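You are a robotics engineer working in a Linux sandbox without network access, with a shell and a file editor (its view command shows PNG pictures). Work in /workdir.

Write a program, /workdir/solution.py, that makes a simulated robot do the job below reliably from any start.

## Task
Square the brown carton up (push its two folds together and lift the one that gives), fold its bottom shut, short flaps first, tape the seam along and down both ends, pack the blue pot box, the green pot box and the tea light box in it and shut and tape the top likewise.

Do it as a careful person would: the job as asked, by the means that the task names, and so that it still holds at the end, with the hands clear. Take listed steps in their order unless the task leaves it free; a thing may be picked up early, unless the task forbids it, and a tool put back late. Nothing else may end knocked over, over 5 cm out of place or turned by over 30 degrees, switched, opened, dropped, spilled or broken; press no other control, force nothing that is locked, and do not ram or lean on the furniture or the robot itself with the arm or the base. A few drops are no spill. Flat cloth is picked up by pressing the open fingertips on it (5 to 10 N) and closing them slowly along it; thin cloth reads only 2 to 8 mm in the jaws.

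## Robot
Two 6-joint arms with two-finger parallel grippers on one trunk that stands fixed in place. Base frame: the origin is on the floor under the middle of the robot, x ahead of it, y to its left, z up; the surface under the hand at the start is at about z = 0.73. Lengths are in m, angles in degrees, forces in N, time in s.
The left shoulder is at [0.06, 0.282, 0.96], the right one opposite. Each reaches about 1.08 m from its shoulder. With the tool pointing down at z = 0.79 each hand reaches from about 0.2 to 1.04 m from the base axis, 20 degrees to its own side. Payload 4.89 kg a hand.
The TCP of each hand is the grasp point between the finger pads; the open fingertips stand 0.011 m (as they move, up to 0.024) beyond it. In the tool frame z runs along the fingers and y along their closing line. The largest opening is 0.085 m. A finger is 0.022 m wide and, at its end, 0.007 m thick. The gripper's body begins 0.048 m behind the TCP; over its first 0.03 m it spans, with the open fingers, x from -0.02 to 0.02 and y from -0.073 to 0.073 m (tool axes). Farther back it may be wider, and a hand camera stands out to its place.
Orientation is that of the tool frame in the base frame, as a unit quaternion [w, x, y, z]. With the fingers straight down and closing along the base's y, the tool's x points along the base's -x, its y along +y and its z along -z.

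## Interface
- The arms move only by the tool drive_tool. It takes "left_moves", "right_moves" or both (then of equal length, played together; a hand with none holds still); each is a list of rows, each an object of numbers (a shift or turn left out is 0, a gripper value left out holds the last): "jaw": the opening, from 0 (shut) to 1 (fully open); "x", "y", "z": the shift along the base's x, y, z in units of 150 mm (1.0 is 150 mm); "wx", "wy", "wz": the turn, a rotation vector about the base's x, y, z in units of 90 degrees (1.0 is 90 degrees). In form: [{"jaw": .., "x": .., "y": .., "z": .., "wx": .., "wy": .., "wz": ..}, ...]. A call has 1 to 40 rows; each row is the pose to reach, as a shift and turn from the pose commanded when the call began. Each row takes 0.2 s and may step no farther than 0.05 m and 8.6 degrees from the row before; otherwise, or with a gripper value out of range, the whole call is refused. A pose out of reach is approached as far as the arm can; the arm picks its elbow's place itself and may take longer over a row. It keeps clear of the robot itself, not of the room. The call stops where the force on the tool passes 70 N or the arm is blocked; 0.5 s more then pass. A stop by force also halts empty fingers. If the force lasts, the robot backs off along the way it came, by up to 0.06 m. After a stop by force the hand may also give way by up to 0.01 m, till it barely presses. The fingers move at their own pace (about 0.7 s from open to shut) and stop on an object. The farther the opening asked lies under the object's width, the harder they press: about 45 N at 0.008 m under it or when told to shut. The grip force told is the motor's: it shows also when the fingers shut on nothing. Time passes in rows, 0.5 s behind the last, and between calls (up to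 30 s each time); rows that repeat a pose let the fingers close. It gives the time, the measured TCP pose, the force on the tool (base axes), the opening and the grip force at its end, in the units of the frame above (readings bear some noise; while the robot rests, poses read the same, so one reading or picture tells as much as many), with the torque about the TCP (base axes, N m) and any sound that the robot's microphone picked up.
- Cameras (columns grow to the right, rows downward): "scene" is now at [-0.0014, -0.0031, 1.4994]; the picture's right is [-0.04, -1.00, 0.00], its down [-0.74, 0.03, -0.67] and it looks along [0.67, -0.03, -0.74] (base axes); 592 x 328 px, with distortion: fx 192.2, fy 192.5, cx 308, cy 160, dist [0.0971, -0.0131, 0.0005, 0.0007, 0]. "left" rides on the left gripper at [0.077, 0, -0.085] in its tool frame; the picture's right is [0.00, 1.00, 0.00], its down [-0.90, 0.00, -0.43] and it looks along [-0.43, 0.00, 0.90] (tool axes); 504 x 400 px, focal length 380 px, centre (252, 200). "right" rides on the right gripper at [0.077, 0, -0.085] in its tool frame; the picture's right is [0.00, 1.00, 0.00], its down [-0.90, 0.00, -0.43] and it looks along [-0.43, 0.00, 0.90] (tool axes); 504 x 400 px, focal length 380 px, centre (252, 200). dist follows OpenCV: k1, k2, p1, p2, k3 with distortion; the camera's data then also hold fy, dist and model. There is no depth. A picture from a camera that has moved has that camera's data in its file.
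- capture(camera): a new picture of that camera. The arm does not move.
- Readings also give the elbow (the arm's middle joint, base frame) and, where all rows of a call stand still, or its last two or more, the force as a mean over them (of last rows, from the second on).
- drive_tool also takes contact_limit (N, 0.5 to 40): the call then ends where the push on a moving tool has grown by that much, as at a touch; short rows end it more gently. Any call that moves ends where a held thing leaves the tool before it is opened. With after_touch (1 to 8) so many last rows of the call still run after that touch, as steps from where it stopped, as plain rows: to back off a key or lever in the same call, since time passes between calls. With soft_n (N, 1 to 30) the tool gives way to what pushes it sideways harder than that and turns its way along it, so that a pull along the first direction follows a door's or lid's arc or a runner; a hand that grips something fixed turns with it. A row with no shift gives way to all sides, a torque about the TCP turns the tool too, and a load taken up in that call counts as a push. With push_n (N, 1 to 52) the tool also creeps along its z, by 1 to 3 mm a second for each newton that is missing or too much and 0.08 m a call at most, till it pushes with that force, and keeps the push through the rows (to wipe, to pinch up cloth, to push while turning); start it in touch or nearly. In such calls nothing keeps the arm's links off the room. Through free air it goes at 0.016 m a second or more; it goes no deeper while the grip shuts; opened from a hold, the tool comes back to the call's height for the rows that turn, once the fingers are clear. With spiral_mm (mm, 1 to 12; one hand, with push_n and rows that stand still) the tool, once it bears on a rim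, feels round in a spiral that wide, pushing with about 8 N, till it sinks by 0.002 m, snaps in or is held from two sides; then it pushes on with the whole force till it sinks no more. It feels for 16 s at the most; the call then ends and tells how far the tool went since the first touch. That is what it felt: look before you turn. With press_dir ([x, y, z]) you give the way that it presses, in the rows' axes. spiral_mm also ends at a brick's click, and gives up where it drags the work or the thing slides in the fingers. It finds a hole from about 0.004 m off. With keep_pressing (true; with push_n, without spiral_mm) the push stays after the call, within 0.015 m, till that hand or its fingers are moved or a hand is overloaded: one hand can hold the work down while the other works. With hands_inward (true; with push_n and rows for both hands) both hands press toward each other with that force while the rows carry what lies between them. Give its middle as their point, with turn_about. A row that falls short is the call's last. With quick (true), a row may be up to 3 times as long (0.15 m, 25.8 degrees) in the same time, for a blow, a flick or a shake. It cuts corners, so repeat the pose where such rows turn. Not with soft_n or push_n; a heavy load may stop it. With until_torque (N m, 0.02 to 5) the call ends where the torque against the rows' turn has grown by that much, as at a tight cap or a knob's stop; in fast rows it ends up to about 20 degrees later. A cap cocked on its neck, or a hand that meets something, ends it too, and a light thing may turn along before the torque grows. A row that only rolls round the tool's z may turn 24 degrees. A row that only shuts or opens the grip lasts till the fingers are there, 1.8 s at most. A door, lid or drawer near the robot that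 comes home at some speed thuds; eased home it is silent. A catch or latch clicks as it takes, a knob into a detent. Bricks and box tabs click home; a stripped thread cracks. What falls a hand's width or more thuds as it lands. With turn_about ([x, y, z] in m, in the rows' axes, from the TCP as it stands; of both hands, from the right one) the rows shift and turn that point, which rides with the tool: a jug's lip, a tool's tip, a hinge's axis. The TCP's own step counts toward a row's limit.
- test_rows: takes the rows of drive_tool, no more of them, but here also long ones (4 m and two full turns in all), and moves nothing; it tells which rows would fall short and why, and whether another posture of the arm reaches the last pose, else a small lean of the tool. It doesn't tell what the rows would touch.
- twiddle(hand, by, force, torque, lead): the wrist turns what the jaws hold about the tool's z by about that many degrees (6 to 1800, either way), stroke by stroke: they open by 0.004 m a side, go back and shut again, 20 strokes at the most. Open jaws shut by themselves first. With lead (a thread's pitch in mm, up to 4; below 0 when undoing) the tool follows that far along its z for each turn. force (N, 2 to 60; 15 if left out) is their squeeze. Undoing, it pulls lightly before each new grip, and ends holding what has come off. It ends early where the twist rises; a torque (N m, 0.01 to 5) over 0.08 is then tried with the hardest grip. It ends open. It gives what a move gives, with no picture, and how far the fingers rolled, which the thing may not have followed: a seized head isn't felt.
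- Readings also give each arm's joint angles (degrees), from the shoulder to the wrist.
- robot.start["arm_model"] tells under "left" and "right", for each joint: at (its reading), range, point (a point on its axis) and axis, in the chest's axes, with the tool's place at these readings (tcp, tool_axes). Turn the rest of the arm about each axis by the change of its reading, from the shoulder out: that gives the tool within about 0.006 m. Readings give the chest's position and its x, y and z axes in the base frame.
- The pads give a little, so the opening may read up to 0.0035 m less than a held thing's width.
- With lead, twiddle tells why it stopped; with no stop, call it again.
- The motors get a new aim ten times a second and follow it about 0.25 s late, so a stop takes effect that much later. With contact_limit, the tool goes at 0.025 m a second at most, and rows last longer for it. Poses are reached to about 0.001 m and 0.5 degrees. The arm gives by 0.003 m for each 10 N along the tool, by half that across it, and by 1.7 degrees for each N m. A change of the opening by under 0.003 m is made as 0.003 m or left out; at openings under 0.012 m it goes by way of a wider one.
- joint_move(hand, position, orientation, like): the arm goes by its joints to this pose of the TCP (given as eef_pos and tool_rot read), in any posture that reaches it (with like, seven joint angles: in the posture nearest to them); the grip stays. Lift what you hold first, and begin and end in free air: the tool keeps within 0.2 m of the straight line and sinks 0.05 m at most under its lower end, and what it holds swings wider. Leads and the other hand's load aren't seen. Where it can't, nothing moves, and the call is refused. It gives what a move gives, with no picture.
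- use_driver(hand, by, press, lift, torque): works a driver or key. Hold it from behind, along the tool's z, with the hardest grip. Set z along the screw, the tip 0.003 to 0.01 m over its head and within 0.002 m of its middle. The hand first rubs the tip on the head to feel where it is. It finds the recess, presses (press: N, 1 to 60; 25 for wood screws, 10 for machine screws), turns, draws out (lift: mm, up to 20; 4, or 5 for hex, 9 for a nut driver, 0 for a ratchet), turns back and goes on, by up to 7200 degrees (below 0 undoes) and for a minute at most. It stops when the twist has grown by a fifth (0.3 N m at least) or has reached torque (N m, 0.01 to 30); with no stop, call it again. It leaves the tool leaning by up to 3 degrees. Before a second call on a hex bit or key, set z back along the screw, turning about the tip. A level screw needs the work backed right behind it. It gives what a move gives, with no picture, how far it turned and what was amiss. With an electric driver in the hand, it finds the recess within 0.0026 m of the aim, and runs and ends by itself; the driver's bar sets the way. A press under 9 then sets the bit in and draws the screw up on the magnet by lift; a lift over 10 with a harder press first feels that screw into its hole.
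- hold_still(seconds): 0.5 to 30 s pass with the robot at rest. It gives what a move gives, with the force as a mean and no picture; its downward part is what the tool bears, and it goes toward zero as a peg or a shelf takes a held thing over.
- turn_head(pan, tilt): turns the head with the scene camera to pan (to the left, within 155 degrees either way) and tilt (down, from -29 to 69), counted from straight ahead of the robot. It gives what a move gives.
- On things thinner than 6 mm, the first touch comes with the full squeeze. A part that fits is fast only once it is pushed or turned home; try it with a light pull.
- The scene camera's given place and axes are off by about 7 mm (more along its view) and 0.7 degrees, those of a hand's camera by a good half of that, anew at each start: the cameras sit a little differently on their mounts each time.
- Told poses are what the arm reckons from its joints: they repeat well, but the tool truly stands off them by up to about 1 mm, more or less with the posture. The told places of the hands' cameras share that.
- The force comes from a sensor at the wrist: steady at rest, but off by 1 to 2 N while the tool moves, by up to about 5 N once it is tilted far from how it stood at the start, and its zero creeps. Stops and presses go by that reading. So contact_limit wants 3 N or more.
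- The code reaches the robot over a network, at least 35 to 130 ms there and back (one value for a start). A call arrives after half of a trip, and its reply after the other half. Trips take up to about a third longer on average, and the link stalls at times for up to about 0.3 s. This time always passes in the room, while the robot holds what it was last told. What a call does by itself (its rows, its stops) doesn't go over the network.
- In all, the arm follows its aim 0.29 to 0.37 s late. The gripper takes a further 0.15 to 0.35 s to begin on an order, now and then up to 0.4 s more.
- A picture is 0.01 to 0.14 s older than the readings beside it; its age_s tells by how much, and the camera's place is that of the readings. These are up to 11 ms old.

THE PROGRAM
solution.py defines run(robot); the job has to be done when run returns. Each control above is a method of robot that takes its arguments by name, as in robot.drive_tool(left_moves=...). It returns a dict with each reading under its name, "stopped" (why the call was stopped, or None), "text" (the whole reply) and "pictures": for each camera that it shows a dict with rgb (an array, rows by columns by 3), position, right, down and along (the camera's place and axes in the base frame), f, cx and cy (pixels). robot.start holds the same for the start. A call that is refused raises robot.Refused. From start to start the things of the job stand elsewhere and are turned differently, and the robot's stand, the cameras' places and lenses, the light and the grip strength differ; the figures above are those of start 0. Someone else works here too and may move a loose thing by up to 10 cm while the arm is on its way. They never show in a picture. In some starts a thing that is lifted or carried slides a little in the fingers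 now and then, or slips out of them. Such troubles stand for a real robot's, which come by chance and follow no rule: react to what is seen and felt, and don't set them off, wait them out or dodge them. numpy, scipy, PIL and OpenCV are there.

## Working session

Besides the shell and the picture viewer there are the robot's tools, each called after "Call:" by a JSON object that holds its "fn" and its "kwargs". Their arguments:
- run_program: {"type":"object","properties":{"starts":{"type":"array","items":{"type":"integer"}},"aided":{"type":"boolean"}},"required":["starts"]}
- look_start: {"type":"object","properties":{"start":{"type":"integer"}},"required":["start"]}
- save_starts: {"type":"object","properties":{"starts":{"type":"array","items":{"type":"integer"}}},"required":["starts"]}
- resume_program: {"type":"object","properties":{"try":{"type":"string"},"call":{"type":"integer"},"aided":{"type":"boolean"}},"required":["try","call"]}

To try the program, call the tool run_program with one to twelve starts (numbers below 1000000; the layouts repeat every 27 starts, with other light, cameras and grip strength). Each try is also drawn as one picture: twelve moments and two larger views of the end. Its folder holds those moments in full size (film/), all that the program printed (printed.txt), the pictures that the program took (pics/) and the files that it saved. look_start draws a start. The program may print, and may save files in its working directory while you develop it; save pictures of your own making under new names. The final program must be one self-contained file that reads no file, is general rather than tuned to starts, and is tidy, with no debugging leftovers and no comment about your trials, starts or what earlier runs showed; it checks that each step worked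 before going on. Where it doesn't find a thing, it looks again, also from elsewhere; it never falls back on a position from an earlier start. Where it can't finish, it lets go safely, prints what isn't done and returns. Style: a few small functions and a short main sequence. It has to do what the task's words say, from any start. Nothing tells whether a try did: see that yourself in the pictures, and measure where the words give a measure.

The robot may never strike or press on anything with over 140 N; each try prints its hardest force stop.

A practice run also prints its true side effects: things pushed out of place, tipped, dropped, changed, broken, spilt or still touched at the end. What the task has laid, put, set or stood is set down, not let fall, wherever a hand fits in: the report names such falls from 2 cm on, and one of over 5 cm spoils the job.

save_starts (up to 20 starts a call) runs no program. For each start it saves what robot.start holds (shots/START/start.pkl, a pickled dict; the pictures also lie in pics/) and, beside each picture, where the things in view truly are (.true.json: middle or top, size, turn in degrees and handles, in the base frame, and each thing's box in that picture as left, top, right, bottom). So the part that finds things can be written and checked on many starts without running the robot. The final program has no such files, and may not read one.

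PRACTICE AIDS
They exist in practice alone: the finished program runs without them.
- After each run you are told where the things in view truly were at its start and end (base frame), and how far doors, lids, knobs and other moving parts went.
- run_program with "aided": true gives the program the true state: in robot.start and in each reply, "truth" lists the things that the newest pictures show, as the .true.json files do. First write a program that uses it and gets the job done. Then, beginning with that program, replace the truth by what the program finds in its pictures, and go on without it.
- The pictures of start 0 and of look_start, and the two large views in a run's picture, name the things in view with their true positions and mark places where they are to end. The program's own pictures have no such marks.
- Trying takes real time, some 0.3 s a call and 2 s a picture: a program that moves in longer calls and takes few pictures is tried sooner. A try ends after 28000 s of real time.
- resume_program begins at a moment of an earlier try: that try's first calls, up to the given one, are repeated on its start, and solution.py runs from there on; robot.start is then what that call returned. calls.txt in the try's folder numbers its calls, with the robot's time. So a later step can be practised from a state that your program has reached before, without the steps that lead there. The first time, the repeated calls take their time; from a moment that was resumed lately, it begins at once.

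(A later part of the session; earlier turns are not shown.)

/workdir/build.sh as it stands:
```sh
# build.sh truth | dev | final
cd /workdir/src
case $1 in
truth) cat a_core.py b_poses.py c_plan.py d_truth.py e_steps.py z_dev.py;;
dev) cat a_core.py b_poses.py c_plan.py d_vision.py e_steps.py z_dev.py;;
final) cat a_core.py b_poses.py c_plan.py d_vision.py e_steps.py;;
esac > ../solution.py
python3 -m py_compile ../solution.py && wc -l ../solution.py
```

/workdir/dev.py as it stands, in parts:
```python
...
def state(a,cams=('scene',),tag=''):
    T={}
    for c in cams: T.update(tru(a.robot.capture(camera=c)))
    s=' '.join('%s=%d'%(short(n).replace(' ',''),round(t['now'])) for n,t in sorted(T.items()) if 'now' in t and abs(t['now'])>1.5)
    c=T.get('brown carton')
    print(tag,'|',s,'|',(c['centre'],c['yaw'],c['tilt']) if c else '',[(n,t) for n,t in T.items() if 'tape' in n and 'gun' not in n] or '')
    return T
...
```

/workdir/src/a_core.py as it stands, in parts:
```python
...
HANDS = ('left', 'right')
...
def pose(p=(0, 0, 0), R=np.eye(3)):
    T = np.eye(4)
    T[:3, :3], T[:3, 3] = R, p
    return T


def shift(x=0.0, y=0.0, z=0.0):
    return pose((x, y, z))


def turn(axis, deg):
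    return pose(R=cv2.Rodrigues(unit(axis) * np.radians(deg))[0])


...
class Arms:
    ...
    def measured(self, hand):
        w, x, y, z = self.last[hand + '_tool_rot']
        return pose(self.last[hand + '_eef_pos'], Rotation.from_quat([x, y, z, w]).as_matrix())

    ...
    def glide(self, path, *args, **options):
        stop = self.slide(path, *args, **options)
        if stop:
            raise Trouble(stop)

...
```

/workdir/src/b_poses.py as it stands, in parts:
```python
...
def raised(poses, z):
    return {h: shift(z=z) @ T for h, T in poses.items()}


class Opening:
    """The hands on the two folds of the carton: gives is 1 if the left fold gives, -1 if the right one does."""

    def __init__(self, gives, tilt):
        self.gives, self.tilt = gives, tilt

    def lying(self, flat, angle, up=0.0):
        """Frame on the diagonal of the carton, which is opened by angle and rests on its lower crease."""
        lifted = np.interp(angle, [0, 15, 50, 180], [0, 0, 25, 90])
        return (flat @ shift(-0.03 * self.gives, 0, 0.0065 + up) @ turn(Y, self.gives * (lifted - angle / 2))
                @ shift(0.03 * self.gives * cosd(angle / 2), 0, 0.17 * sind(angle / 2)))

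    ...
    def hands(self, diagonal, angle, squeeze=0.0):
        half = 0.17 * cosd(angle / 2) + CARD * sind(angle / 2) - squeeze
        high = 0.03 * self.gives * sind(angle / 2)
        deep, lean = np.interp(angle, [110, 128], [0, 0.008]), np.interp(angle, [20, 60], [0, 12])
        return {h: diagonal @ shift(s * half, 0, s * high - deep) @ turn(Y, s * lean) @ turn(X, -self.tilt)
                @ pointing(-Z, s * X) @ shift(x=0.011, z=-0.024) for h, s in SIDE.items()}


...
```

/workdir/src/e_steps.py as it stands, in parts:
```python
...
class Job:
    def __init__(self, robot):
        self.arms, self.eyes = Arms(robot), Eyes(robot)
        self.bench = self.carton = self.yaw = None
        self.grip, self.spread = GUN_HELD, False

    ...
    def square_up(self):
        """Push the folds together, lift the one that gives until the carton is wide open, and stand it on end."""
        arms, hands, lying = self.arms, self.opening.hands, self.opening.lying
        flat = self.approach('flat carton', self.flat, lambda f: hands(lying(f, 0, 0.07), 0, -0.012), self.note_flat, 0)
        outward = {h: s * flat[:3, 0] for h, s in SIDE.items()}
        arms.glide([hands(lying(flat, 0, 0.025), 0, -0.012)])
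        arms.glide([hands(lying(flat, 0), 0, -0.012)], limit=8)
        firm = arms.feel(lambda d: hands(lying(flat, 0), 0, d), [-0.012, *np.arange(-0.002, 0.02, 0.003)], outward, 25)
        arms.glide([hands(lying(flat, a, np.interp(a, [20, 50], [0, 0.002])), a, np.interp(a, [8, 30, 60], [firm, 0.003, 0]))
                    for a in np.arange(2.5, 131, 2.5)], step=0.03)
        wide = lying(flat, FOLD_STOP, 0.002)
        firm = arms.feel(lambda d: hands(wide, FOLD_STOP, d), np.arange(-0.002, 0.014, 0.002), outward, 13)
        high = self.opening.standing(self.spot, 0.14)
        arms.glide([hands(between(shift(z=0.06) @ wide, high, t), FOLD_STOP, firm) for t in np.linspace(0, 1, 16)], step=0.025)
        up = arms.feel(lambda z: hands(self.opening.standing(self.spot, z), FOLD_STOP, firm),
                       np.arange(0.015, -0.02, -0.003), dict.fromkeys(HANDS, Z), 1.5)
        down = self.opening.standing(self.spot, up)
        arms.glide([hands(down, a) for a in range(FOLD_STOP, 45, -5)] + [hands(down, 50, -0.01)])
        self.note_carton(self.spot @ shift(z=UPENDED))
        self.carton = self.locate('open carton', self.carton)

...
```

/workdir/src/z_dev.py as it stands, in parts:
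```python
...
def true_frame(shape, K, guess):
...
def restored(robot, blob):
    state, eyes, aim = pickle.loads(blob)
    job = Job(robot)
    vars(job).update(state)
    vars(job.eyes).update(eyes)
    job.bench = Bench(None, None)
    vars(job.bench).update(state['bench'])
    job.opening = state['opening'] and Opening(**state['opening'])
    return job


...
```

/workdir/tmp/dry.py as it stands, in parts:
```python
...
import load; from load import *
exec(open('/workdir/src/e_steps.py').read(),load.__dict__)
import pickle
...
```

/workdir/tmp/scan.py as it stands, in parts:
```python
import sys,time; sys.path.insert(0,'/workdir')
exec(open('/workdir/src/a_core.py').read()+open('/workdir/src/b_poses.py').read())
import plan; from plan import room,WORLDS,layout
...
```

Call:
{"fn": "run_program", "kwargs": {"starts": [27,28,29,34], "aided": true}}

```text
start 27: the program ran to its end; ended at 0 s after 3 calls; force stops 0; side effects: none; picture: runs/040_start27/film.png
truly, at the start (base frame, m): blue pot box middle [0.669, -0.038, 0.763], turned -82.0 degrees; brown carton inside top [0.841, 0.204, 0.815], turned -137.0 degrees; green pot box middle [0.496, -0.116, 0.763], turned 81.0 degrees; tea light box middle [0.515, -0.004, 0.76], turned -51.0 degrees; brown carton front bottom flap middle [0.812, 0.235, 0.744], turned to 0.0 degrees (shut 90.0, open 0.0); brown carton back bottom flap middle [0.71, 0.14, 0.753], turned to 0.0 degrees (shut 90.0, open 0.0); brown carton left bottom flap middle [0.837, 0.253, 0.75], turned to 0.0 degrees (shut 90.0, open 0.0); brown carton right wall middle [0.746, 0.056, 0.746], turned to 2.0 degrees (shut 90.0, open 0.0); brown carton right bottom flap middle [0.69, 0.116, 0.746], turned to -0.0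 degrees (shut 90.0, open 0.0); brown carton right top flap middle [0.803, -0.004, 0.746], turned to -0.0 degrees (shut 90.0, open 0.0); brown carton back wall middle [0.768, 0.077, 0.753], turned to 178.0 degrees (shut 90.0, open 0.0); brown carton back top flap middle [0.827, 0.013, 0.753], turned to 0.0 degrees (shut 90.0, open 0.0)
truly, at the end (base frame, m): blue pot box middle [0.669, -0.038, 0.763], turned -82.0 degrees; brown carton inside top [0.841, 0.204, 0.815], turned -137.0 degrees; green pot box middle [0.496, -0.116, 0.763], turned 81.0 degrees; tea light box middle [0.515, -0.004, 0.76], turned -51.0 degrees; brown carton front bottom flap middle [0.812, 0.235, 0.744], turned to 0.0 degrees (shut 90.0, open 0.0); brown carton back bottom flap middle [0.71, 0.14, 0.753], turned to 0.0 degrees (shut 90.0, open 0.0); brown carton left bottom flap middle [0.837, 0.253, 0.75], turned to 0.0 degrees (shut 90.0, open 0.0); brown carton right wall middle [0.746, 0.056, 0.746], turned to 2.0 degrees (shut 90.0, open 0.0); brown carton right bottom flap middle [0.69, 0.116, 0.746], turned to -0.0 degrees (shut 90.0, open 0.0); brown carton right top flap middle [0.803, -0.004, 0.746], turned to -0.0 degrees (shut 90.0, open 0.0); brown carton back wall middle [0.768, 0.077, 0.753], turned to 178.0 degrees (shut 90.0, open 0.0); brown carton back top flap middle [0.827, 0.013, 0.753], turned to 0.0 degrees (shut 90.0, open 0.0)
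truly, parts that move: brown carton front bottom flap turns from 90 (shut) to 0 (open) degrees: 0 at the start, 0 to 0 on the way, 0 at the end; brown carton back bottom flap turns from 90 (shut) to 0 (open) degrees: 0 at the start, 0 to 0 on the way, 0 at the end; brown carton left bottom flap turns from 90 (shut) to 0 (open) degrees: 0 at the start, 0 to 0 on the way, 0 at the end; brown carton right wall turns from 90 (shut) to 0 (open) degrees: 2 at the start, 2 to 2 on the way, 2 at the end; brown carton right bottom flap turns from 90 (shut) to 0 (open) degrees: -0 at the start, -0 to -0 on the way, -0 at the end; brown carton right top flap turns from 90 (shut) to 0 (open) degrees: -0 at the start, -0 to -0 on the way, -0 at the end; brown carton back wall turns from 90 (shut) to 0 (open) degrees: 178 at the start, 178 to 178 on the way, 178 at the end; brown carton back top flap turns from 90 (shut) to 0 (open) degrees: 0 at the start, 0 to 0 on the way, 0 at the end
Traceback (most recent call last):
  File "solution.py", line 1140, in run
    plain_run(logged)
    ~~~~~~~~~^^^^^^^^
  File "solution.py", line 1024, in run
    step()
    ~~~~^^
  File "solution.py", line 767, in survey
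    self.bench = self.eyes.glance()
                 ~~~~~~~~~~~~~~~~^^
  File "solution.py", line 674, in glance
    b = self.bench()
  File "solution.py", line 669, in bench
    board = on(K['red tape gun']) @ turn(Z, 95) @ shift(-0.3)
               ~^^^^^^^^^^^^^^^^
KeyError: 'red tape gun'

  1  scene  bbf=0.0 btf=0.0 bw=178.0 fbf=0.0 lbf=0.0 rbf=-0.0 rtf=-0.0 rw=2.0
  2  left  bbf=0.0 btf=0.0 bw=178.0 fbf=0.0 lbf=0.0 rbf=-0.0 rtf=-0.0 rw=2.0
  3  right  bbf=0.0 btf=0.0 bw=178.0 fbf=0.0 lbf=0.0 rbf=-0.0 rtf=-0.0 rw=2.0

start 28: the program ran to its end; ended at 159 s after 93 calls; force stops 0; side effects: carton right is still touched; carton back is still touched; carton left is still touched; picture: runs/040_start28/film.png
truly, at the start (base frame, m): brown carton middle [0.39, 0.486, 0.744], turned -86.0 degrees; blue pot box middle [0.371, 0.186, 0.763], turned 11.0 degrees; brown carton inside top [0.346, 0.483, 0.815], turned -86.0 degrees; green pot box middle [0.427, 0.103, 0.763], turned -118.0 degrees; tea light box middle [0.267, 0.111, 0.76], turned 95.0 degrees; brown carton left wall middle [0.388, 0.516, 0.75], turned to 2.0 degrees (shut 90.0, open 0.0); brown carton left bottom flap middle [0.306, 0.51, 0.75], turned to 0.0 degrees (shut 90.0, open 0.0); brown carton left top flap middle [0.471, 0.521, 0.75], turned to 0.0 degrees (shut 90.0, open 0.0); brown carton front bottom flap middle [0.304, 0.48, 0.744], turned to 0.0 degrees (shut 90.0, open 0.0); packing board middle [0.422, 0.474, 0.736], turned -90.0 degrees; brown carton front top flap middle [0.477, 0.492, 0.744], turned to 0.0 degrees (shut 90.0, open 0.0); brown carton back wall middle [0.4, 0.346, 0.753], turned to 178.0 degrees (shut 90.0, open 0.0); brown carton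 back bottom flap middle [0.314, 0.34, 0.753], turned to 0.0 degrees (shut 90.0, open 0.0); brown carton back top flap middle [0.486, 0.352, 0.753], turned to 0.0 degrees (shut 90.0, open 0.0); red tape gun middle [0.42, 0.777, 0.771], turned -5.0 degrees; carton leaflet middle [0.766, 0.366, 0.863], turned -86.0 degrees
truly, at the end (base frame, m): brown carton middle [0.411, 0.501, 0.744], turned -86.0 degrees; blue pot box middle [0.628, 0.303, 0.751], turned 89.0 degrees; brown carton inside top [0.366, 0.498, 0.815], turned -86.0 degrees; green pot box middle [0.628, 0.385, 0.751], turned 90.0 degrees; tea light box middle [0.332, 0.684, 0.76], turned -180.0 degrees; brown carton left wall middle [0.409, 0.531, 0.75], turned to 2.0 degrees (shut 90.0, open 0.0); brown carton right wall middle [0.422, 0.331, 0.746], turned to 2.0 degrees (shut 90.0, open 0.0); brown carton left bottom flap middle [0.326, 0.526, 0.75], turned to 0.0 degrees (shut 90.0, open 0.0); brown carton left top flap middle [0.491, 0.537, 0.75], turned to 0.0 degrees (shut 90.0, open 0.0); brown carton back wall middle [0.42, 0.362, 0.753], turned to 178.0 degrees (shut 90.0, open 0.0); packing board middle [0.422, 0.474, 0.736], turned -90.0 degrees; brown carton right bottom flap middle [0.34, 0.326, 0.746], turned to -0.0 degrees (shut 90.0, open 0.0); brown carton front bottom flap middle [0.324, 0.495, 0.744], turned to 0.1 degrees (shut 90.0, open 0.0); brown carton right top flap middle [0.504, 0.337, 0.746], turned to -0.0 degrees (shut 90.0, open 0.0); brown carton front top flap middle [0.497, 0.507, 0.744], turned to 0.0 degrees (shut 90.0, open 0.0); brown carton back bottom flap middle [0.334, 0.356, 0.753], turned to 0.0 degrees (shut 90.0, open 0.0)
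truly, parts that move: brown carton left wall turns from 90 (shut) to 0 (open) degrees: 2 at the start, 2 to 2 on the way, 2 at the end; brown carton left bottom flap turns from 90 (shut) to 0 (open) degrees: 0 at the start, 0 to 0 on the way, 0 at the end; brown carton left top flap turns from 90 (shut) to 0 (open) degrees: 0 at the start, 0 to 0 on the way, 0 at the end; brown carton front bottom flap turns from 90 (shut) to 0 (open) degrees: 0 at the start, 0 to 0.1 on the way, 0.1 at the end; brown carton front top flap turns from 90 (shut) to 0 (open) degrees: 0 at the start, 0 to 0 on the way, 0 at the end; brown carton back wall turns from 90 (shut) to 0 (open) degrees: 178 at the start, 178 to 178 on the way, 178 at the end; brown carton back bottom flap turns from 90 (shut) to 0 (open) degrees: 0 at the start, 0 to 0 on the way, 0 at the end; brown carton back top flap turns from 90 (shut) to 0 (open) degrees: 0 at the start, 0 to 0 on the way, 0 at the end
tf=-0.0 rw=2.0
 79 square_up>approach>find right  bbf=0.0 btf=0.0 bw=178.0 fbf=0.1 ftf=0.0 lbf=0.0 ltf=0.0 lw=2.0 rbf=-0.0 rtf=-0.0 rw=2.0
  find flat carton off [0.0 0.0 0.0 mm -0.0 deg]
 80 t145 square_up x3 L p[0.395 0.607 0.796] F[-0.1  1.   0.6] w0.0000 g35 R p[0.423 0.223 0.797] F[-0.8 -0.3  0. ] w0.0000 g36  
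 81 t147 square_up x2 L p[0.395 0.606 0.771] F[0.2 1.  0.6] w0.0000 g36 R p[0.423 0.222 0.771] F[-0.5 -0.3  0. ] w0.0000 g36  
 82 t148 square_up>feel x3 L p[0.395 0.607 0.771] F[0.2 1.  0.4] w0.0000 g35 R p[0.423 0.223 0.772] F[-0.7 -0.6 -0.3] w0.0000 g35  
 83 t150 square_up>feel x3 L p[0.396 0.597 0.771] F[0.4 1.7 0.4] w0.0000 g35 R p[0.422 0.232 0.772] F[-0.8 -1.1 -0.4] w0.0000 g35  
 84 t151 square_up>feel x3 L p[0.397 0.594 0.771] F[-0.1  4.   0.8] w0.0000 g36 R p[0.421 0.234 0.771] F[-0.1 -3.9  0.1] w0.0000 g34  
 85 t152 square_up>feel x3 L p[0.396 0.591 0.773] F[0.1 4.2 5.6] w0.0000 g35 R p[0.421 0.236 0.771] F[-0.4 -6.6  0.7] w0.0000 g34  
 86 t154 square_up>feel x3 L p[0.397 0.589 0.772] F[0.1 4.6 5.4] w0.0000 g36 R p[0.421 0.239 0.771] F[ 0.4 -6.9 -0.2] w0.0000 g34  
 87 t155 square_up>feel x3 L p[0.397 0.586 0.773] F[-0.3  5.5  5.3] w0.0000 g36 R p[0.421 0.243 0.771] F[-0.3 -6.9  0.5] w0.0000 g34  
 88 t156 square_up>feel x3 L p[0.397 0.583 0.773] F[-0.1  4.6  5.7] w0.0000 g35 R p[0.421 0.245 0.771] F[-0.4 -7.4  0.4] w0.0000 g34  
 89 t158 square_up>feel x3 L p[0.398 0.58  0.773] F[0.6 5.6 5.8] w0.0000 g35 R p[0.421 0.248 0.771] F[-0.6 -6.9 -0.7] w0.0000 g34  
 90 t159 square_up>feel x3 L p[0.398 0.577 0.773] F[0.5 4.9 6.5] w0.0000 g35 R p[0.421 0.251 0.771] F[-0.2 -7.2 -0.5] w0.0000 g34  
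Traceback (most recent call last):
  File "solution.py", line 1140, in run
    plain_run(logged)
    ~~~~~~~~~^^^^^^^^
  File "solution.py", line 1024, in run
    step()
    ~~~~^^
  File "solution.py", line 1117, in step
    return plain(job, *args)
  File "solution.py", line 850, in square_up
    firm = arms.feel(lambda d: hands(lying(flat, 0), 0, d), [-0.012, *np.arange(-0.002, 0.02, 0.003)], outward, 25)
  File "solution.py", line 228, in feel
    raise Trouble('nothing was felt where something should be')
<run_path>.Trouble: nothing was felt where something should be

 91  scene  bbf=0.0 bw=178.0 fbf=0.1 ftf=0.0 lbf=0.0 ltf=0.0 lw=2.0 rbf=-0.0 rtf=-0.0 rw=2.0
 92  left  bbf=0.0 bw=178.0 fbf=0.1 ftf=0.0 lbf=0.0 ltf=0.0 lw=2.0 rbf=-0.0 rtf=-0.0 rw=2.0
 93  right  bbf=0.0 bw=178.0 fbf=0.1 ftf=0.0 lbf=0.0 ltf=0.0 lw=2.0 rbf=-0.0 rtf=-0.0 rw=2.0

start 29: the program ran to its end; ended at 29 s after 25 calls; force stops 0; side effects: carton right is still touched; carton back is still touched; carton left is still touched; picture: runs/040_start29/film.png
truly, at the start (base frame, m): blue pot box middle [0.318, -0.167, 0.763], turned -73.0 degrees; brown carton inside top [0.689, 0.099, 0.815], turned -135.0 degrees; green pot box middle [0.525, -0.389, 0.761], turned 82.0 degrees; tea light box middle [0.465, -0.235, 0.76], turned 55.0 degrees; brown carton back bottom flap middle [0.56, 0.03, 0.753], turned to 0.0 degrees (shut 90.0, open 0.0); brown carton front bottom flap middle [0.659, 0.129, 0.744], turned to 0.0 degrees (shut 90.0, open 0.0); brown carton right bottom flap middle [0.542, 0.006, 0.746], turned to -0.0 degrees (shut 90.0, open 0.0); brown carton left bottom flap middle [0.683, 0.147, 0.75], turned to 0.0 degrees (shut 90.0, open 0.0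); brown carton back wall middle [0.621, -0.031, 0.753], turned to 178.0 degrees (shut 90.0, open 0.0); brown carton right wall middle [0.6, -0.052, 0.746], turned to 2.0 degrees (shut 90.0, open 0.0); packing board middle [0.678, 0.011, 0.736], turned -135.0 degrees; brown carton left wall middle [0.741, 0.089, 0.75], turned to 2.0 degrees (shut 90.0, open 0.0); brown carton back top flap middle [0.682, -0.092, 0.753], turned to 0.0 degrees (shut 90.0, open 0.0); brown carton right top flap middle [0.658, -0.111, 0.746], turned to -0.0 degrees (shut 90.0, open 0.0); brown carton front top flap middle [0.781, 0.007, 0.744], turned to 0.0 degrees (shut 90.0, open 0.0); brown carton left top flap middle [0.8, 0.031, 0.75], turned to 0.0 degrees (shut 90.0, open 0.0)
truly, at the end (base frame, m): brown carton middle [0.732, 0.08, 0.744], turned -135.0 degrees; blue pot box middle [0.318, -0.167, 0.763], turned -73.0 degrees; brown carton inside top [0.701, 0.111, 0.815], turned -135.0 degrees; tea light box middle [0.465, -0.235, 0.76], turned 55.0 degrees; brown carton left wall middle [0.753, 0.101, 0.75], turned to 2.0 degrees (shut 90.0, open 0.0); brown carton right wall middle [0.612, -0.041, 0.746], turned to 2.0 degrees (shut 90.0, open 0.0); brown carton left bottom flap middle [0.695, 0.159, 0.75], turned to 0.0 degrees (shut 90.0, open 0.0); brown carton left top flap middle [0.812, 0.043, 0.75], turned to 0.0 degrees (shut 90.0, open 0.0); brown carton right bottom flap middle [0.554, 0.018, 0.746], turned to -0.0 degrees (shut 90.0, open 0.0); brown carton front bottom flap middle [0.671, 0.141, 0.744], turned to 0.0 degrees (shut 90.0, open 0.0); brown carton back wall middle [0.633, -0.019, 0.753], turned to 178.0 degrees (shut 90.0, open 0.0); brown carton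 right top flap middle [0.67, -0.099, 0.746], turned to -0.0 degrees (shut 90.0, open 0.0); brown carton front top flap middle [0.793, 0.019, 0.744], turned to 0.0 degrees (shut 90.0, open 0.0); brown carton back bottom flap middle [0.572, 0.042, 0.753], turned to 0.0 degrees (shut 90.0, open 0.0); red tape gun middle [0.891, 0.227, 0.771], turned -50.0 degrees; brown carton back top flap middle [0.694, -0.08, 0.753], turned to 0.0 degrees (shut 90.0, open 0.0)
truly, parts that move: brown carton back bottom flap turns from 90 (shut) to 0 (open) degrees: 0 at the start, 0 to 0 on the way, 0 at the end; brown carton front bottom flap turns from 90 (shut) to 0 (open) degrees: 0 at the start, 0 to 0 on the way, 0 at the end; brown carton right bottom flap turns from 90 (shut) to 0 (open) degrees: -0 at the start, -0 to -0 on the way, -0 at the end; brown carton left bottom flap turns from 90 (shut) to 0 (open) degrees: 0 at the start, 0 to 0 on the way, 0 at the end; brown carton back wall turns from 90 (shut) to 0 (open) degrees: 178 at the start, 178 to 178 on the way, 178 at the end; brown carton right wall turns from 90 (shut) to 0 (open) degrees: 2 at the start, 2 to 2 on the way, 2 at the end; brown carton left wall turns from 90 (shut) to 0 (open) degrees: 2 at the start, 2 to 2 on the way, 2 at the end; brown carton back top flap turns from 90 (shut) to 0 (open) degrees: 0 at the start, 0 to 0 on the way, 0 at the end
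approach>find right  bbf=0.0 btf=0.0 bw=178.0 fbf=0.0 lbf=0.0 ltf=0.0 lw=2.0 rbf=-0.0 rtf=-0.0 rw=2.0
  find flat carton off [0.0 0.0 0.0 mm -0.0 deg]
 12 t16 square_up x3 L p[0.799 0.163 0.795] F[ 0.1 -0.5  0.9] w0.0000 g29 R p[ 0.526 -0.111  0.794] F[0.  1.1 1.3] w0.0000 g28  
 13 t17 square_up x2 L p[0.799 0.163 0.77 ] F[-0.1 -0.6  1.4] w0.0000 g29 R p[ 0.526 -0.111  0.769] F[0.5 1.  1.4] w0.0000 g28  
 14 t18 square_up>feel x3 L p[0.799 0.163 0.77 ] F[-0.1 -0.7  1.3] w0.0000 g29 R p[ 0.526 -0.111  0.769] F[0.3 1.  1.3] w0.0000 g28  
 15 t20 square_up>feel x3 L p[0.793 0.156 0.77 ] F[-0.5 -0.5  1.2] w0.0000 g30 R p[ 0.533 -0.103  0.769] F[-0.3  1.   1. ] w0.0000 g28  
 16 t21 square_up>feel x3 L p[0.79  0.154 0.77 ] F[1.  0.9 0.9] w0.0000 g29 R p[ 0.535 -0.102  0.769] F[-1.7 -0.4  0.8] w0.0000 g28  
 17 t22 square_up>feel x3 L p[0.79  0.154 0.77 ] F[5.2 5.1 1.5] w0.0000 g29 R p[ 0.536 -0.102  0.769] F[-6.1 -4.7  1.4] w0.0000 g28  
 18 t24 square_up>feel x3 L p[0.786 0.15  0.771] F[1.3 0.8 4.3] w0.0000 g29 R p[ 0.538 -0.098  0.769] F[-2.3 -1.8  1.2] w0.0000 g28  
 19 t25 square_up>feel x3 L p[0.784 0.148 0.771] F[1.  0.8 3.8] w0.0000 g30 R p[ 0.541 -0.095  0.769] F[-2.5 -1.6  0.7] w0.0000 g28  
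 20 t26 square_up>feel x3 L p[0.782 0.146 0.771] F[1.3 1.1 3.7] w0.0000 g30 R p[ 0.543 -0.093  0.769] F[-2.5 -1.5  0.3] w0.0000 g28  
 21 t27 square_up>feel x3 L p[0.781 0.144 0.772] F[1.  1.4 4.4] w0.0000 g29 R p[ 0.545 -0.091  0.769] F[-2.9 -2.1  1.1] w0.0000 g28  
 22 t29 square_up>feel x3 L p[0.779 0.142 0.772] F[1.8 1.3 4.4] w0.0000 g29 R p[ 0.547 -0.089  0.77 ] F[-2.8 -2.6  0.8] w0.0000 g28  
Traceback (most recent call last):
  File "solution.py", line 1140, in run
    plain_run(logged)
    ~~~~~~~~~^^^^^^^^
  File "solution.py", line 1024, in run
    step()
    ~~~~^^
  File "solution.py", line 1117, in step
    return plain(job, *args)
  File "solution.py", line 850, in square_up
    firm = arms.feel(lambda d: hands(lying(flat, 0), 0, d), [-0.012, *np.arange(-0.002, 0.02, 0.003)], outward, 25)
  File "solution.py", line 228, in feel
    raise Trouble('nothing was felt where something should be')
<run_path>.Trouble: nothing was felt where something should be

 23  scene  bbf=0.0 btf=0.0 bw=178.0 fbf=0.0 ftf=0.0 lbf=0.0 ltf=0.0 lw=2.0 rbf=-0.0 rtf=-0.0 rw=2.0
 24  left  bbf=0.0 btf=0.0 bw=178.0 fbf=0.0 ftf=0.0 lbf=0.0 ltf=0.0 lw=2.0 rbf=-0.0 rtf=-0.0 rw=2.0
 25  right  bbf=0.0 btf=0.0 bw=178.0 fbf=0.0 ftf=0.0 lbf=0.0 ltf=0.0 lw=2.0 rbf=-0.0 rtf=-0.0 rw=2.0

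start 34: the program ran to its end; ended at 32 s after 25 calls; force stops 0; side effects: carton right is still touched; carton back is still touched; carton left is still touched; picture: runs/040_start34/film.png
truly, at the start (base frame, m): blue pot box middle [0.423, -0.204, 0.763], turned -179.0 degrees; brown carton inside top [0.671, 0.179, 0.815], turned -154.0 degrees; green pot box middle [0.416, -0.078, 0.763], turned -149.0 degrees; tea light box middle [0.334, -0.032, 0.76], turned 22.0 degrees; carton leaflet middle [0.826, -0.121, 0.863], turned -137.0 degrees; brown carton back top flap middle [0.603, 0.0, 0.753], turned to 0.0 degrees (shut 90.0, open 0.0); brown carton back bottom flap middle [0.527, 0.155, 0.753], turned to 0.0 degrees (shut 90.0, open 0.0); brown carton front bottom flap middle [0.653, 0.217, 0.744], turned to 0.0 degrees (shut 90.0, open 0.0); brown carton left bottom flap middle [0.681, 0.227, 0.75], turned to 0.0 degrees (shut 90.0, open 0.0); brown carton back wall middle [0.565, 0.078, 0.753], turned to 178.0 degrees (shut 90.0, open 0.0); brown carton front top flap middle [0.729, 0.062, 0.744], turned to 0.0 degrees (shut 90.0, open 0.0); packing board middle [0.642, 0.118, 0.736], turned -134.0 degrees; brown carton left top flap middle [0.754, 0.079, 0.75], turned to 0.0 degrees (shut 90.0, open 0.0); brown carton left wall middle [0.718, 0.153, 0.75], turned to 2.0 degrees (shut 90.0, open 0.0)
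truly, at the end (base frame, m): brown carton middle [0.705, 0.146, 0.744], turned -154.0 degrees; brown carton inside top [0.685, 0.186, 0.815], turned -154.0 degrees; green pot box middle [0.416, -0.078, 0.763], turned -149.0 degrees; tea light box middle [0.334, -0.032, 0.76], turned 22.0 degrees; brown carton left wall middle [0.732, 0.16, 0.75], turned to 2.0 degrees (shut 90.0, open 0.0); brown carton right wall middle [0.552, 0.071, 0.746], turned to 2.0 degrees (shut 90.0, open 0.0); brown carton left bottom flap middle [0.695, 0.234, 0.75], turned to 0.0 degrees (shut 90.0, open 0.0); brown carton left top flap middle [0.768, 0.086, 0.75], turned to 0.0 degrees (shut 90.0, open 0.0); brown carton right bottom flap middle [0.516, 0.145, 0.746], turned to -0.0 degrees (shut 90.0, open 0.0); brown carton front bottom flap middle [0.666, 0.224, 0.744], turned to 0.0 degrees (shut 90.0, open 0.0); brown carton back wall middle [0.579, 0.084, 0.753], turned to 178.0 degrees (shut 90.0, open 0.0); brown carton right top flap middle [0.589, -0.003, 0.746], turned to -0.0 degrees (shut 90.0, open 0.0); brown carton front top flap middle [0.743, 0.069, 0.744], turned to 0.0 degrees (shut 90.0, open 0.0); brown carton back bottom flap middle [0.541, 0.162, 0.753], turned to 0.0 degrees (shut 90.0, open 0.0); brown carton back top flap middle [0.617, 0.007, 0.753], turned to 0.0 degrees (shut 90.0, open 0.0); packing board middle [0.642, 0.118, 0.736], turned -134.0 degrees
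truly, parts that move: brown carton back top flap turns from 90 (shut) to 0 (open) degrees: 0 at the start, 0 to 0 on the way, 0 at the end; brown carton back bottom flap turns from 90 (shut) to 0 (open) degrees: 0 at the start, 0 to 0 on the way, 0 at the end; brown carton front bottom flap turns from 90 (shut) to 0 (open) degrees: 0 at the start, 0 to 0 on the way, 0 at the end; brown carton left bottom flap turns from 90 (shut) to 0 (open) degrees: 0 at the start, 0 to 0 on the way, 0 at the end; brown carton back wall turns from 90 (shut) to 0 (open) degrees: 178 at the start, 178 to 178 on the way, 178 at the end; brown carton front top flap turns from 90 (shut) to 0 (open) degrees: 0 at the start, 0 to 0 on the way, 0 at the end; brown carton left top flap turns from 90 (shut) to 0 (open) degrees: 0 at the start, 0 to 0 on the way, 0 at the end; brown carton left wall turns from 90 (shut) to 0 (open) degrees: 2 at the start, 2 to 2 on the way, 2 at the end
0
 11 square_up>approach>find right  bbf=0.0 btf=0.0 bw=178.0 fbf=0.0 lbf=0.0 ltf=0.0 lw=2.0 rbf=-0.0 rtf=-0.0 rw=2.0
  find flat carton off [-0.0 -0.0 0.0 mm -0.0 deg]
 12 t17 square_up x3 L p[0.795 0.203 0.795] F[-0.8 -0.9 -0.8] w0.0000 g19 R p[0.449 0.034 0.794] F[-1.3 -0.8  0.1] w0.0000 g26  
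 13 t19 square_up x2 L p[0.795 0.203 0.77 ] F[-0.8 -0.7 -0.6] w0.0000 g18 R p[0.449 0.034 0.769] F[-1.6 -0.3 -0.2] w0.0000 g26  
 14 t20 square_up>feel x3 L p[0.795 0.203 0.77 ] F[-0.7 -0.8 -0.3] w0.0000 g19 R p[0.449 0.034 0.769] F[-1.5 -0.4 -0.2] w0.0000 g26  
 15 t22 square_up>feel x3 L p[0.786 0.199 0.769] F[-0.3 -0.8 -0.7] w0.0000 g19 R p[0.458 0.039 0.769] F[-2.3 -1.   0.1] w0.0000 g26  
 16 t23 square_up>feel x3 L p[0.784 0.198 0.77 ] F[ 2.   0.1 -0.1] w0.0000 g19 R p[0.46  0.04  0.769] F[-4.7 -2.1  0.1] w0.0000 g22  
 17 t25 square_up>feel x3 L p[0.784 0.198 0.771] F[7.8 3.2 0.2] w0.0000 g19 R p[0.461 0.04  0.769] F[-10.8  -5.2   2.2] w0.0000 g22  
 18 t26 square_up>feel x3 L p[0.78  0.195 0.772] F[2.3 0.8 3.5] w0.0000 g18 R p[0.464 0.042 0.769] F[-6.9 -3.   0. ] w0.0000 g22  
 19 t28 square_up>feel x3 L p[0.776 0.194 0.772] F[1.9 1.  3.6] w0.0000 g19 R p[0.467 0.043 0.769] F[-7.  -3.1  0.3] w0.0000 g22  
 20 t29 square_up>feel x3 L p[0.774 0.193 0.772] F[2.1 0.9 4.3] w0.0000 g19 R p[0.47  0.044 0.769] F[-7.5 -3.2  0.4] w0.0000 g22  
 21 t30 square_up>feel x3 L p[0.772 0.192 0.772] F[2.4 1.2 4.4] w0.0000 g19 R p[0.473 0.045 0.769] F[-7.6 -3.2  0.6] w0.0000 g22  
 22 t32 square_up>feel x3 L p[0.769 0.191 0.772] F[2.8 0.9 4.6] w0.0000 g19 R p[0.475 0.046 0.769] F[-7.9 -3.4  0.9] w0.0000 g23  
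Traceback (most recent call last):
  File "solution.py", line 1140, in run
    plain_run(logged)
    ~~~~~~~~~^^^^^^^^
  File "solution.py", line 1024, in run
    step()
    ~~~~^^
  File "solution.py", line 1117, in step
    return plain(job, *args)
  File "solution.py", line 850, in square_up
    firm = arms.feel(lambda d: hands(lying(flat, 0), 0, d), [-0.012, *np.arange(-0.002, 0.02, 0.003)], outward, 25)
  File "solution.py", line 228, in feel
    raise Trouble('nothing was felt where something should be')
<run_path>.Trouble: nothing was felt where something should be

 23  scene  bbf=0.0 btf=0.0 bw=178.0 fbf=0.0 ftf=0.0 lbf=0.0 ltf=0.0 lw=2.0 rbf=-0.0 rtf=-0.0 rw=2.0
 24  left  bbf=0.0 btf=0.0 bw=178.0 fbf=0.0 ftf=0.0 lbf=0.0 ltf=0.0 lw=2.0 rbf=-0.0 rtf=-0.0 rw=2.0
 25  right  bbf=0.0 btf=0.0 bw=178.0 fbf=0.0 ftf=0.0 lbf=0.0 ltf=0.0 lw=2.0 rbf=-0.0 rtf=-0.0 rw=2.0
```

```bash
ls /workdir/runs | tail -5
```

```text
039_start4
040_start27
040_start28
040_start29
040_start34
```

```bash
cd /workdir
python3 - <<'EOF'
p='src/b_poses.py'; s=open(p).read()
s=s.replace('''    def __init__(self, gives, tilt):
        self.gives, self.tilt = gives, tilt
''','''    def __init__(self, gives, tilt):
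        self.gives, self.tilt = gives, tilt
        self.lower = dict.fromkeys(HANDS, 0.0)  # how much lower each hand goes to just touch the board
''')
s=s.replace("s * high - deep)","s * high - deep - self.lower[h])")
open(p,'w').write(s)
p='src/e_steps.py'; s=open(p).read()
s=s.replace('''        arms.glide([hands(lying(flat, 0), 0, -0.012)], limit=8)
''','''        beside = hands(lying(flat, 0), 0, -0.012)
        arms.glide([beside], limit=8)
        arms.glide([raised(beside, -0.0055)] * 3)
        self.opening.lower = {h: beside[h][2, 3] - arms.measured(h)[2, 3] - 0.0004 for h in HANDS}
        print('lower', self.opening.lower)
''')
open(p,'w').write(s)
p='src/d_truth.py'; s=open(p).read()
s=s.replace('''        else:
            board = on(K['red tape gun'])''','''        elif 'red tape gun' not in K:
            board = pose(true_frame('flat carton', K, None)[:3, 3]) @ turn(Z, 45) @ shift(-0.03)
        else:
            board = on(K['red tape gun'])''')
open(p,'w').write(s)
p='src/z_dev.py'; s=open(p).read()
s=s.replace("    job.opening = state['opening'] and Opening(**state['opening'])\n","    job.opening = Opening(1, 30)\n    vars(job.opening).update(state['opening'] or {})\n")
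open(p,'w').write(s)
EOF
cat > tmp/log.sh <<'EOF'
# log.sh [width] [run dir pattern]
d=$(ls -d /workdir/runs/${2:-*}* | tail -1); echo $d; cut -c1-${1:-200} $d/printed.txt
EOF
bash tmp/log.sh 170 040_start28 | grep -v "feel x3" | head -75; bash build.sh truth
```

```text
/workdir/runs/040_start28
  1 t2 survey>travel x6 L p[0.329 0.674 1.163] F[ 0.4 -0.4 -0.4] w0.0851 g0  
  2 t4 survey>travel x8 R p[0.413 0.13  1.157] F[1.  0.5 0.5] w0.0851 g0  
  3 survey>survey left  lbf=0.0 lw=2.0
  4 survey>survey right  lbf=0.0 lw=2.0 rw=2.0
  5 survey>survey scene  lbf=0.0 lw=2.0 rw=2.0
  6 t8 make_room>locate>travel x9 L p[0.388 0.486 0.942] F[ 0.2  0.6 -0.5] w0.0851 g0  
  7 make_room>locate>find left  bbf=0.0 btf=0.0 bw=178.0 fbf=0.0 ftf=0.0 lbf=0.0 ltf=0.0 lw=2.0 rbf=-0.0 rw=2.0
  find flat carton off [0.0 0.0 0.0 mm -0.0 deg]
  8 t18 make_room>set_aside>pick>rest>travel x19 R p[ 0.45 -0.45  1.05] F[0.5 0.1 0.6] w0.0851 g0  
  9 t22 make_room>set_aside>pick>approach>travel x20 L p[0.379 0.2   0.87 ] F[ 0.7 -0.1 -0.1] w0.0763 g0  
 10 t23 make_room>set_aside>pick>approach>travel x1 L p[0.371 0.186 0.868] F[ 0.8  0.2 -0.8] w0.0763 g0  
 11 make_room>set_aside>pick>approach>find left  bbf=0.0 btf=0.0 bw=178.0 fbf=0.0 ftf=0.0 lbf=0.0 ltf=0.0 lw=2.0 rbf=-0.0 rtf=-0.0 rw=2.0
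  find blue pot box off [0.0 0.0 0.0 mm 0.0 deg]
 12 t25 make_room>set_aside>pick x3 L p[0.371 0.186 0.823] F[0.4 0.1 0.3] w0.0763 g0  
 13 t27 make_room>set_aside>pick x3 L p[0.371 0.186 0.788] F[0.4 0.1 0.2] w0.0763 g0  
 14 t29 make_room>set_aside>pick>wait x6 L p[0.371 0.186 0.788] F[0.6 0.1 1. ] w0.0532 g16  
 15 t31 make_room>set_aside>pick x6 L p[0.371 0.186 0.868] F[ 0.2 -0.1 -0.8] w0.0532 g16  
 16 t34 make_room>set_aside>place>travel x10 L p[0.628 0.304 0.855] F[ 0.1 -0.3 -0.6] w0.0532 g15  
 17 make_room>set_aside>place>held left  bbf=0.0 btf=0.0 bw=178.0 fbf=0.0 ftf=0.0 ltf=0.0 lw=2.0 rbf=-0.0 rtf=-0.0 rw=2.0
  held blue pot box {'name': 'blue pot box', 'centre': [0.628, 0.304, 0.83], 'size': [0.054, 0.054, 0.042], 'yaw': 89.0, 'tilt': 0, 'foot_top_z': [0.809, 0.851]} expected
 18 t38 make_room>set_aside>place x6 L p[0.628 0.304 0.784] F[ 0.2 -0.2 -0.6] w0.0532 g16  
 25 t48 make_room>set_aside>place x5 L p[0.628 0.304 0.775] F[0.3 0.2 0.2] w0.0616 g0  
 26 t49 make_room>set_aside>place x4 L p[0.628 0.304 0.806] F[ 0.2  0.3 -0.3] w0.0616 g0  
 27 t50 make_room>set_aside>place x2 L p[0.628 0.304 0.845] F[ 0.   0.1 -0.2] w0.0616 g0  
 28 t52 make_room>set_aside>pick>rest>travel x1 R p[ 0.45 -0.45  1.05] F[0.1 0.7 0.3] w0.0851 g0  
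 29 t57 make_room>set_aside>pick>approach>travel x20 L p[0.427 0.104 0.868] F[ 0.2  0.5 -0.3] w0.0763 g0  
 30 make_room>set_aside>pick>approach>find left  bbf=0.0 btf=0.0 bw=178.0 fbf=0.0 ftf=0.0 ltf=0.0 lw=2.0 rbf=-0.0 rtf=-0.0 rw=2.0
  find green pot box off [0.0 0.0 0.0 mm 0.0 deg]
 31 t58 make_room>set_aside>pick x3 L p[0.427 0.103 0.823] F[0.4 0.3 0.2] w0.0763 g0  
 32 t60 make_room>set_aside>pick x3 L p[0.427 0.103 0.788] F[0.4 0.2 0.2] w0.0763 g0  
 33 t63 make_room>set_aside>pick>wait x6 L p[0.427 0.103 0.788] F[0.4 0.3 0.3] w0.0532 g15  
 34 t65 make_room>set_aside>pick x6 L p[0.427 0.104 0.868] F[ 0.1 -0.2 -0.7] w0.0532 g14  
 35 t70 make_room>set_aside>place>travel x20 L p[0.627 0.384 0.856] F[-0.1  0.  -0.6] w0.0532 g14  
 36 make_room>set_aside>place>held left  bbf=0.0 btf=0.0 bw=178.0 fbf=0.0 ftf=0.0 ltf=0.0 lw=2.0 rbf=-0.0 rtf=-0.0 rw=2.0
  held green pot box {'name': 'green pot box', 'centre': [0.628, 0.385, 0.831], 'size': [0.054, 0.054, 0.042], 'yaw': 90.0, 'tilt': 0, 'foot_top_z': [0.81, 0.852]} expect
 37 t74 make_room>set_aside>place x6 L p[0.627 0.384 0.784] F[ 0.2  0.2 -0.4] w0.0532 g14  
 44 t83 make_room>set_aside>place x5 L p[0.628 0.384 0.775] F[0.  0.  0.2] w0.0616 g0  
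 45 t85 make_room>set_aside>place x4 L p[0.627 0.384 0.806] F[ 0.2  0.5 -0.4] w0.0616 g0  
 46 t86 make_room>set_aside>place x2 L p[0.627 0.384 0.846] F[ 0.4  0.1 -0.5] w0.0616 g0  
 47 t87 make_room>set_aside>pick>rest>travel x1 R p[ 0.45 -0.45  1.05] F[-0.4  0.4  0.1] w0.0851 g0  
 48 t91 make_room>set_aside>pick>approach>travel x14 L p[0.268 0.099 0.863] F[0.6 0.3 0.2] w0.0649 g0  
 49 make_room>set_aside>pick>approach>find left  bbf=0.0 btf=0.0 bw=178.0 fbf=0.0 lbf=0.0 lw=2.0 rbf=-0.0 rtf=-0.0 rw=2.0
  find tea light box off [0.0 0.0 0.0 mm -0.0 deg]
 50 t93 make_room>set_aside>pick x3 L p[0.268 0.099 0.817] F[0.4 0.4 0.6] w0.0649 g0  
 51 t95 make_room>set_aside>pick x3 L p[0.268 0.099 0.782] F[-0.1  0.1  0.7] w0.0649 g0  
 52 t97 make_room>set_aside>pick>wait x6 L p[0.268 0.099 0.782] F[0.3 0.2 0.3] w0.0411 g17  
 53 t99 make_room>set_aside>pick x6 L p[0.268 0.099 0.863] F[-0.1  0.2 -1.4] w0.0411 g16  
 54 t104 make_room>set_aside>place>travel x20 L p[0.344 0.684 0.861] F[ 0.9  0.4 -0.6] w0.0411 g16  
 55 make_room>set_aside>place>held left  bbf=0.0 btf=0.0 bw=178.0 fbf=0.0 ftf=0.0 lbf=0.0 ltf=0.0 lw=2.0 rw=2.0
  held tea light box {'name': 'tea light box', 'centre': [0.332, 0.684, 0.839], 'size': [0.12, 0.042, 0.036], 'yaw': -180.0, 'tilt': 0, 'foot_top_z': [0.821, 0.857]} expe
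 56 t108 make_room>set_aside>place x6 L p[0.344 0.684 0.79 ] F[ 0.2  0.4 -0.4] w0.0411 g16  
 63 t118 make_room>set_aside>place x5 L p[0.344 0.684 0.781] F[0.1 0.4 0. ] w0.0488 g0  
 64 t119 make_room>set_aside>place x4 L p[0.345 0.684 0.812] F[ 0.3  0.7 -0.3] w0.0488 g0  
 65 t120 make_room>set_aside>place x2 L p[0.344 0.684 0.852] F[ 0.2  0.5 -0.3] w0.0488 g0  
 66 t124 make_room>drag>travel x11 L p[0.396 0.416 0.824] F[0.3 0.3 0.3] w0.0851 g0  
 67 t126 make_room>drag>feel x6 L p[0.396 0.416 0.776] F[0.6 0.7 0.6] w0.0851 g0  
 74 t136 make_room>drag x11 L p[0.426 0.416 0.824] F[ 0.1  0.6 -0.2] w0.0851 g0  
 75 t138 make_room>locate>travel x4 L p[0.426 0.384 0.952] F[0.  0.3 0.3] w0.0851 g0  
 76 make_room>locate>find left  bbf=0.0 btf=0.0 bw=178.0 fbf=0.1 ftf=0.0 lbf=0.0 ltf=0.0 lw=2.0 rbf=-0.0 rtf=-0.0 rw=2.0
  find flat carton off [-0.4 9.0 0.0 mm -0.0 deg]
 77 t144 square_up>approach>travel x23 L p[0.395 0.607 0.841] F[0.5 0.7 0.2] w0.0000 g36 R p[0.422 0.223 0.841] F[-0.6 -0.6 -0.4] w0.0000 g35  
 78 square_up>approach>find left  bbf=0.0 btf=0.0 bw=178.0 fbf=0.1 lbf=0.0 ltf=0.0 lw=2.0 rbf=-0.0 rtf=-0.0 rw=2.0
 79 square_up>approach>find right  bbf=0.0 btf=0.0 bw=178.0 fbf=0.1 ftf=0.0 lbf=0.0 ltf=0.0 lw=2.0 rbf=-0.0 rtf=-0.0 rw=2.0
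  find flat carton off [0.0 0.0 0.0 mm -0.0 deg]
 80 t145 square_up x3 L p[0.395 0.607 0.796] F[-0.1  1.   0.6] w0.0000 g35 R p[0.423 0.223 0.797] F[-0.8 -0.3  0. ] w0.0000 g36  
 81 t147 square_up x2 L p[0.395 0.606 0.771] F[0.2 1.  0.6] w0.0000 g36 R p[0.423 0.222 0.771] F[-0.5 -0.3  0. ] w0.0000 g36  
Traceback (most recent call last):
  File "solution.py", line 1140, in run
    plain_run(logged)
    ~~~~~~~~~^^^^^^^^
  File "solution.py", line 1024, in run
    step()
    ~~~~^^
  File "solution.py", line 1117, in step
1155 ../solution.py
```

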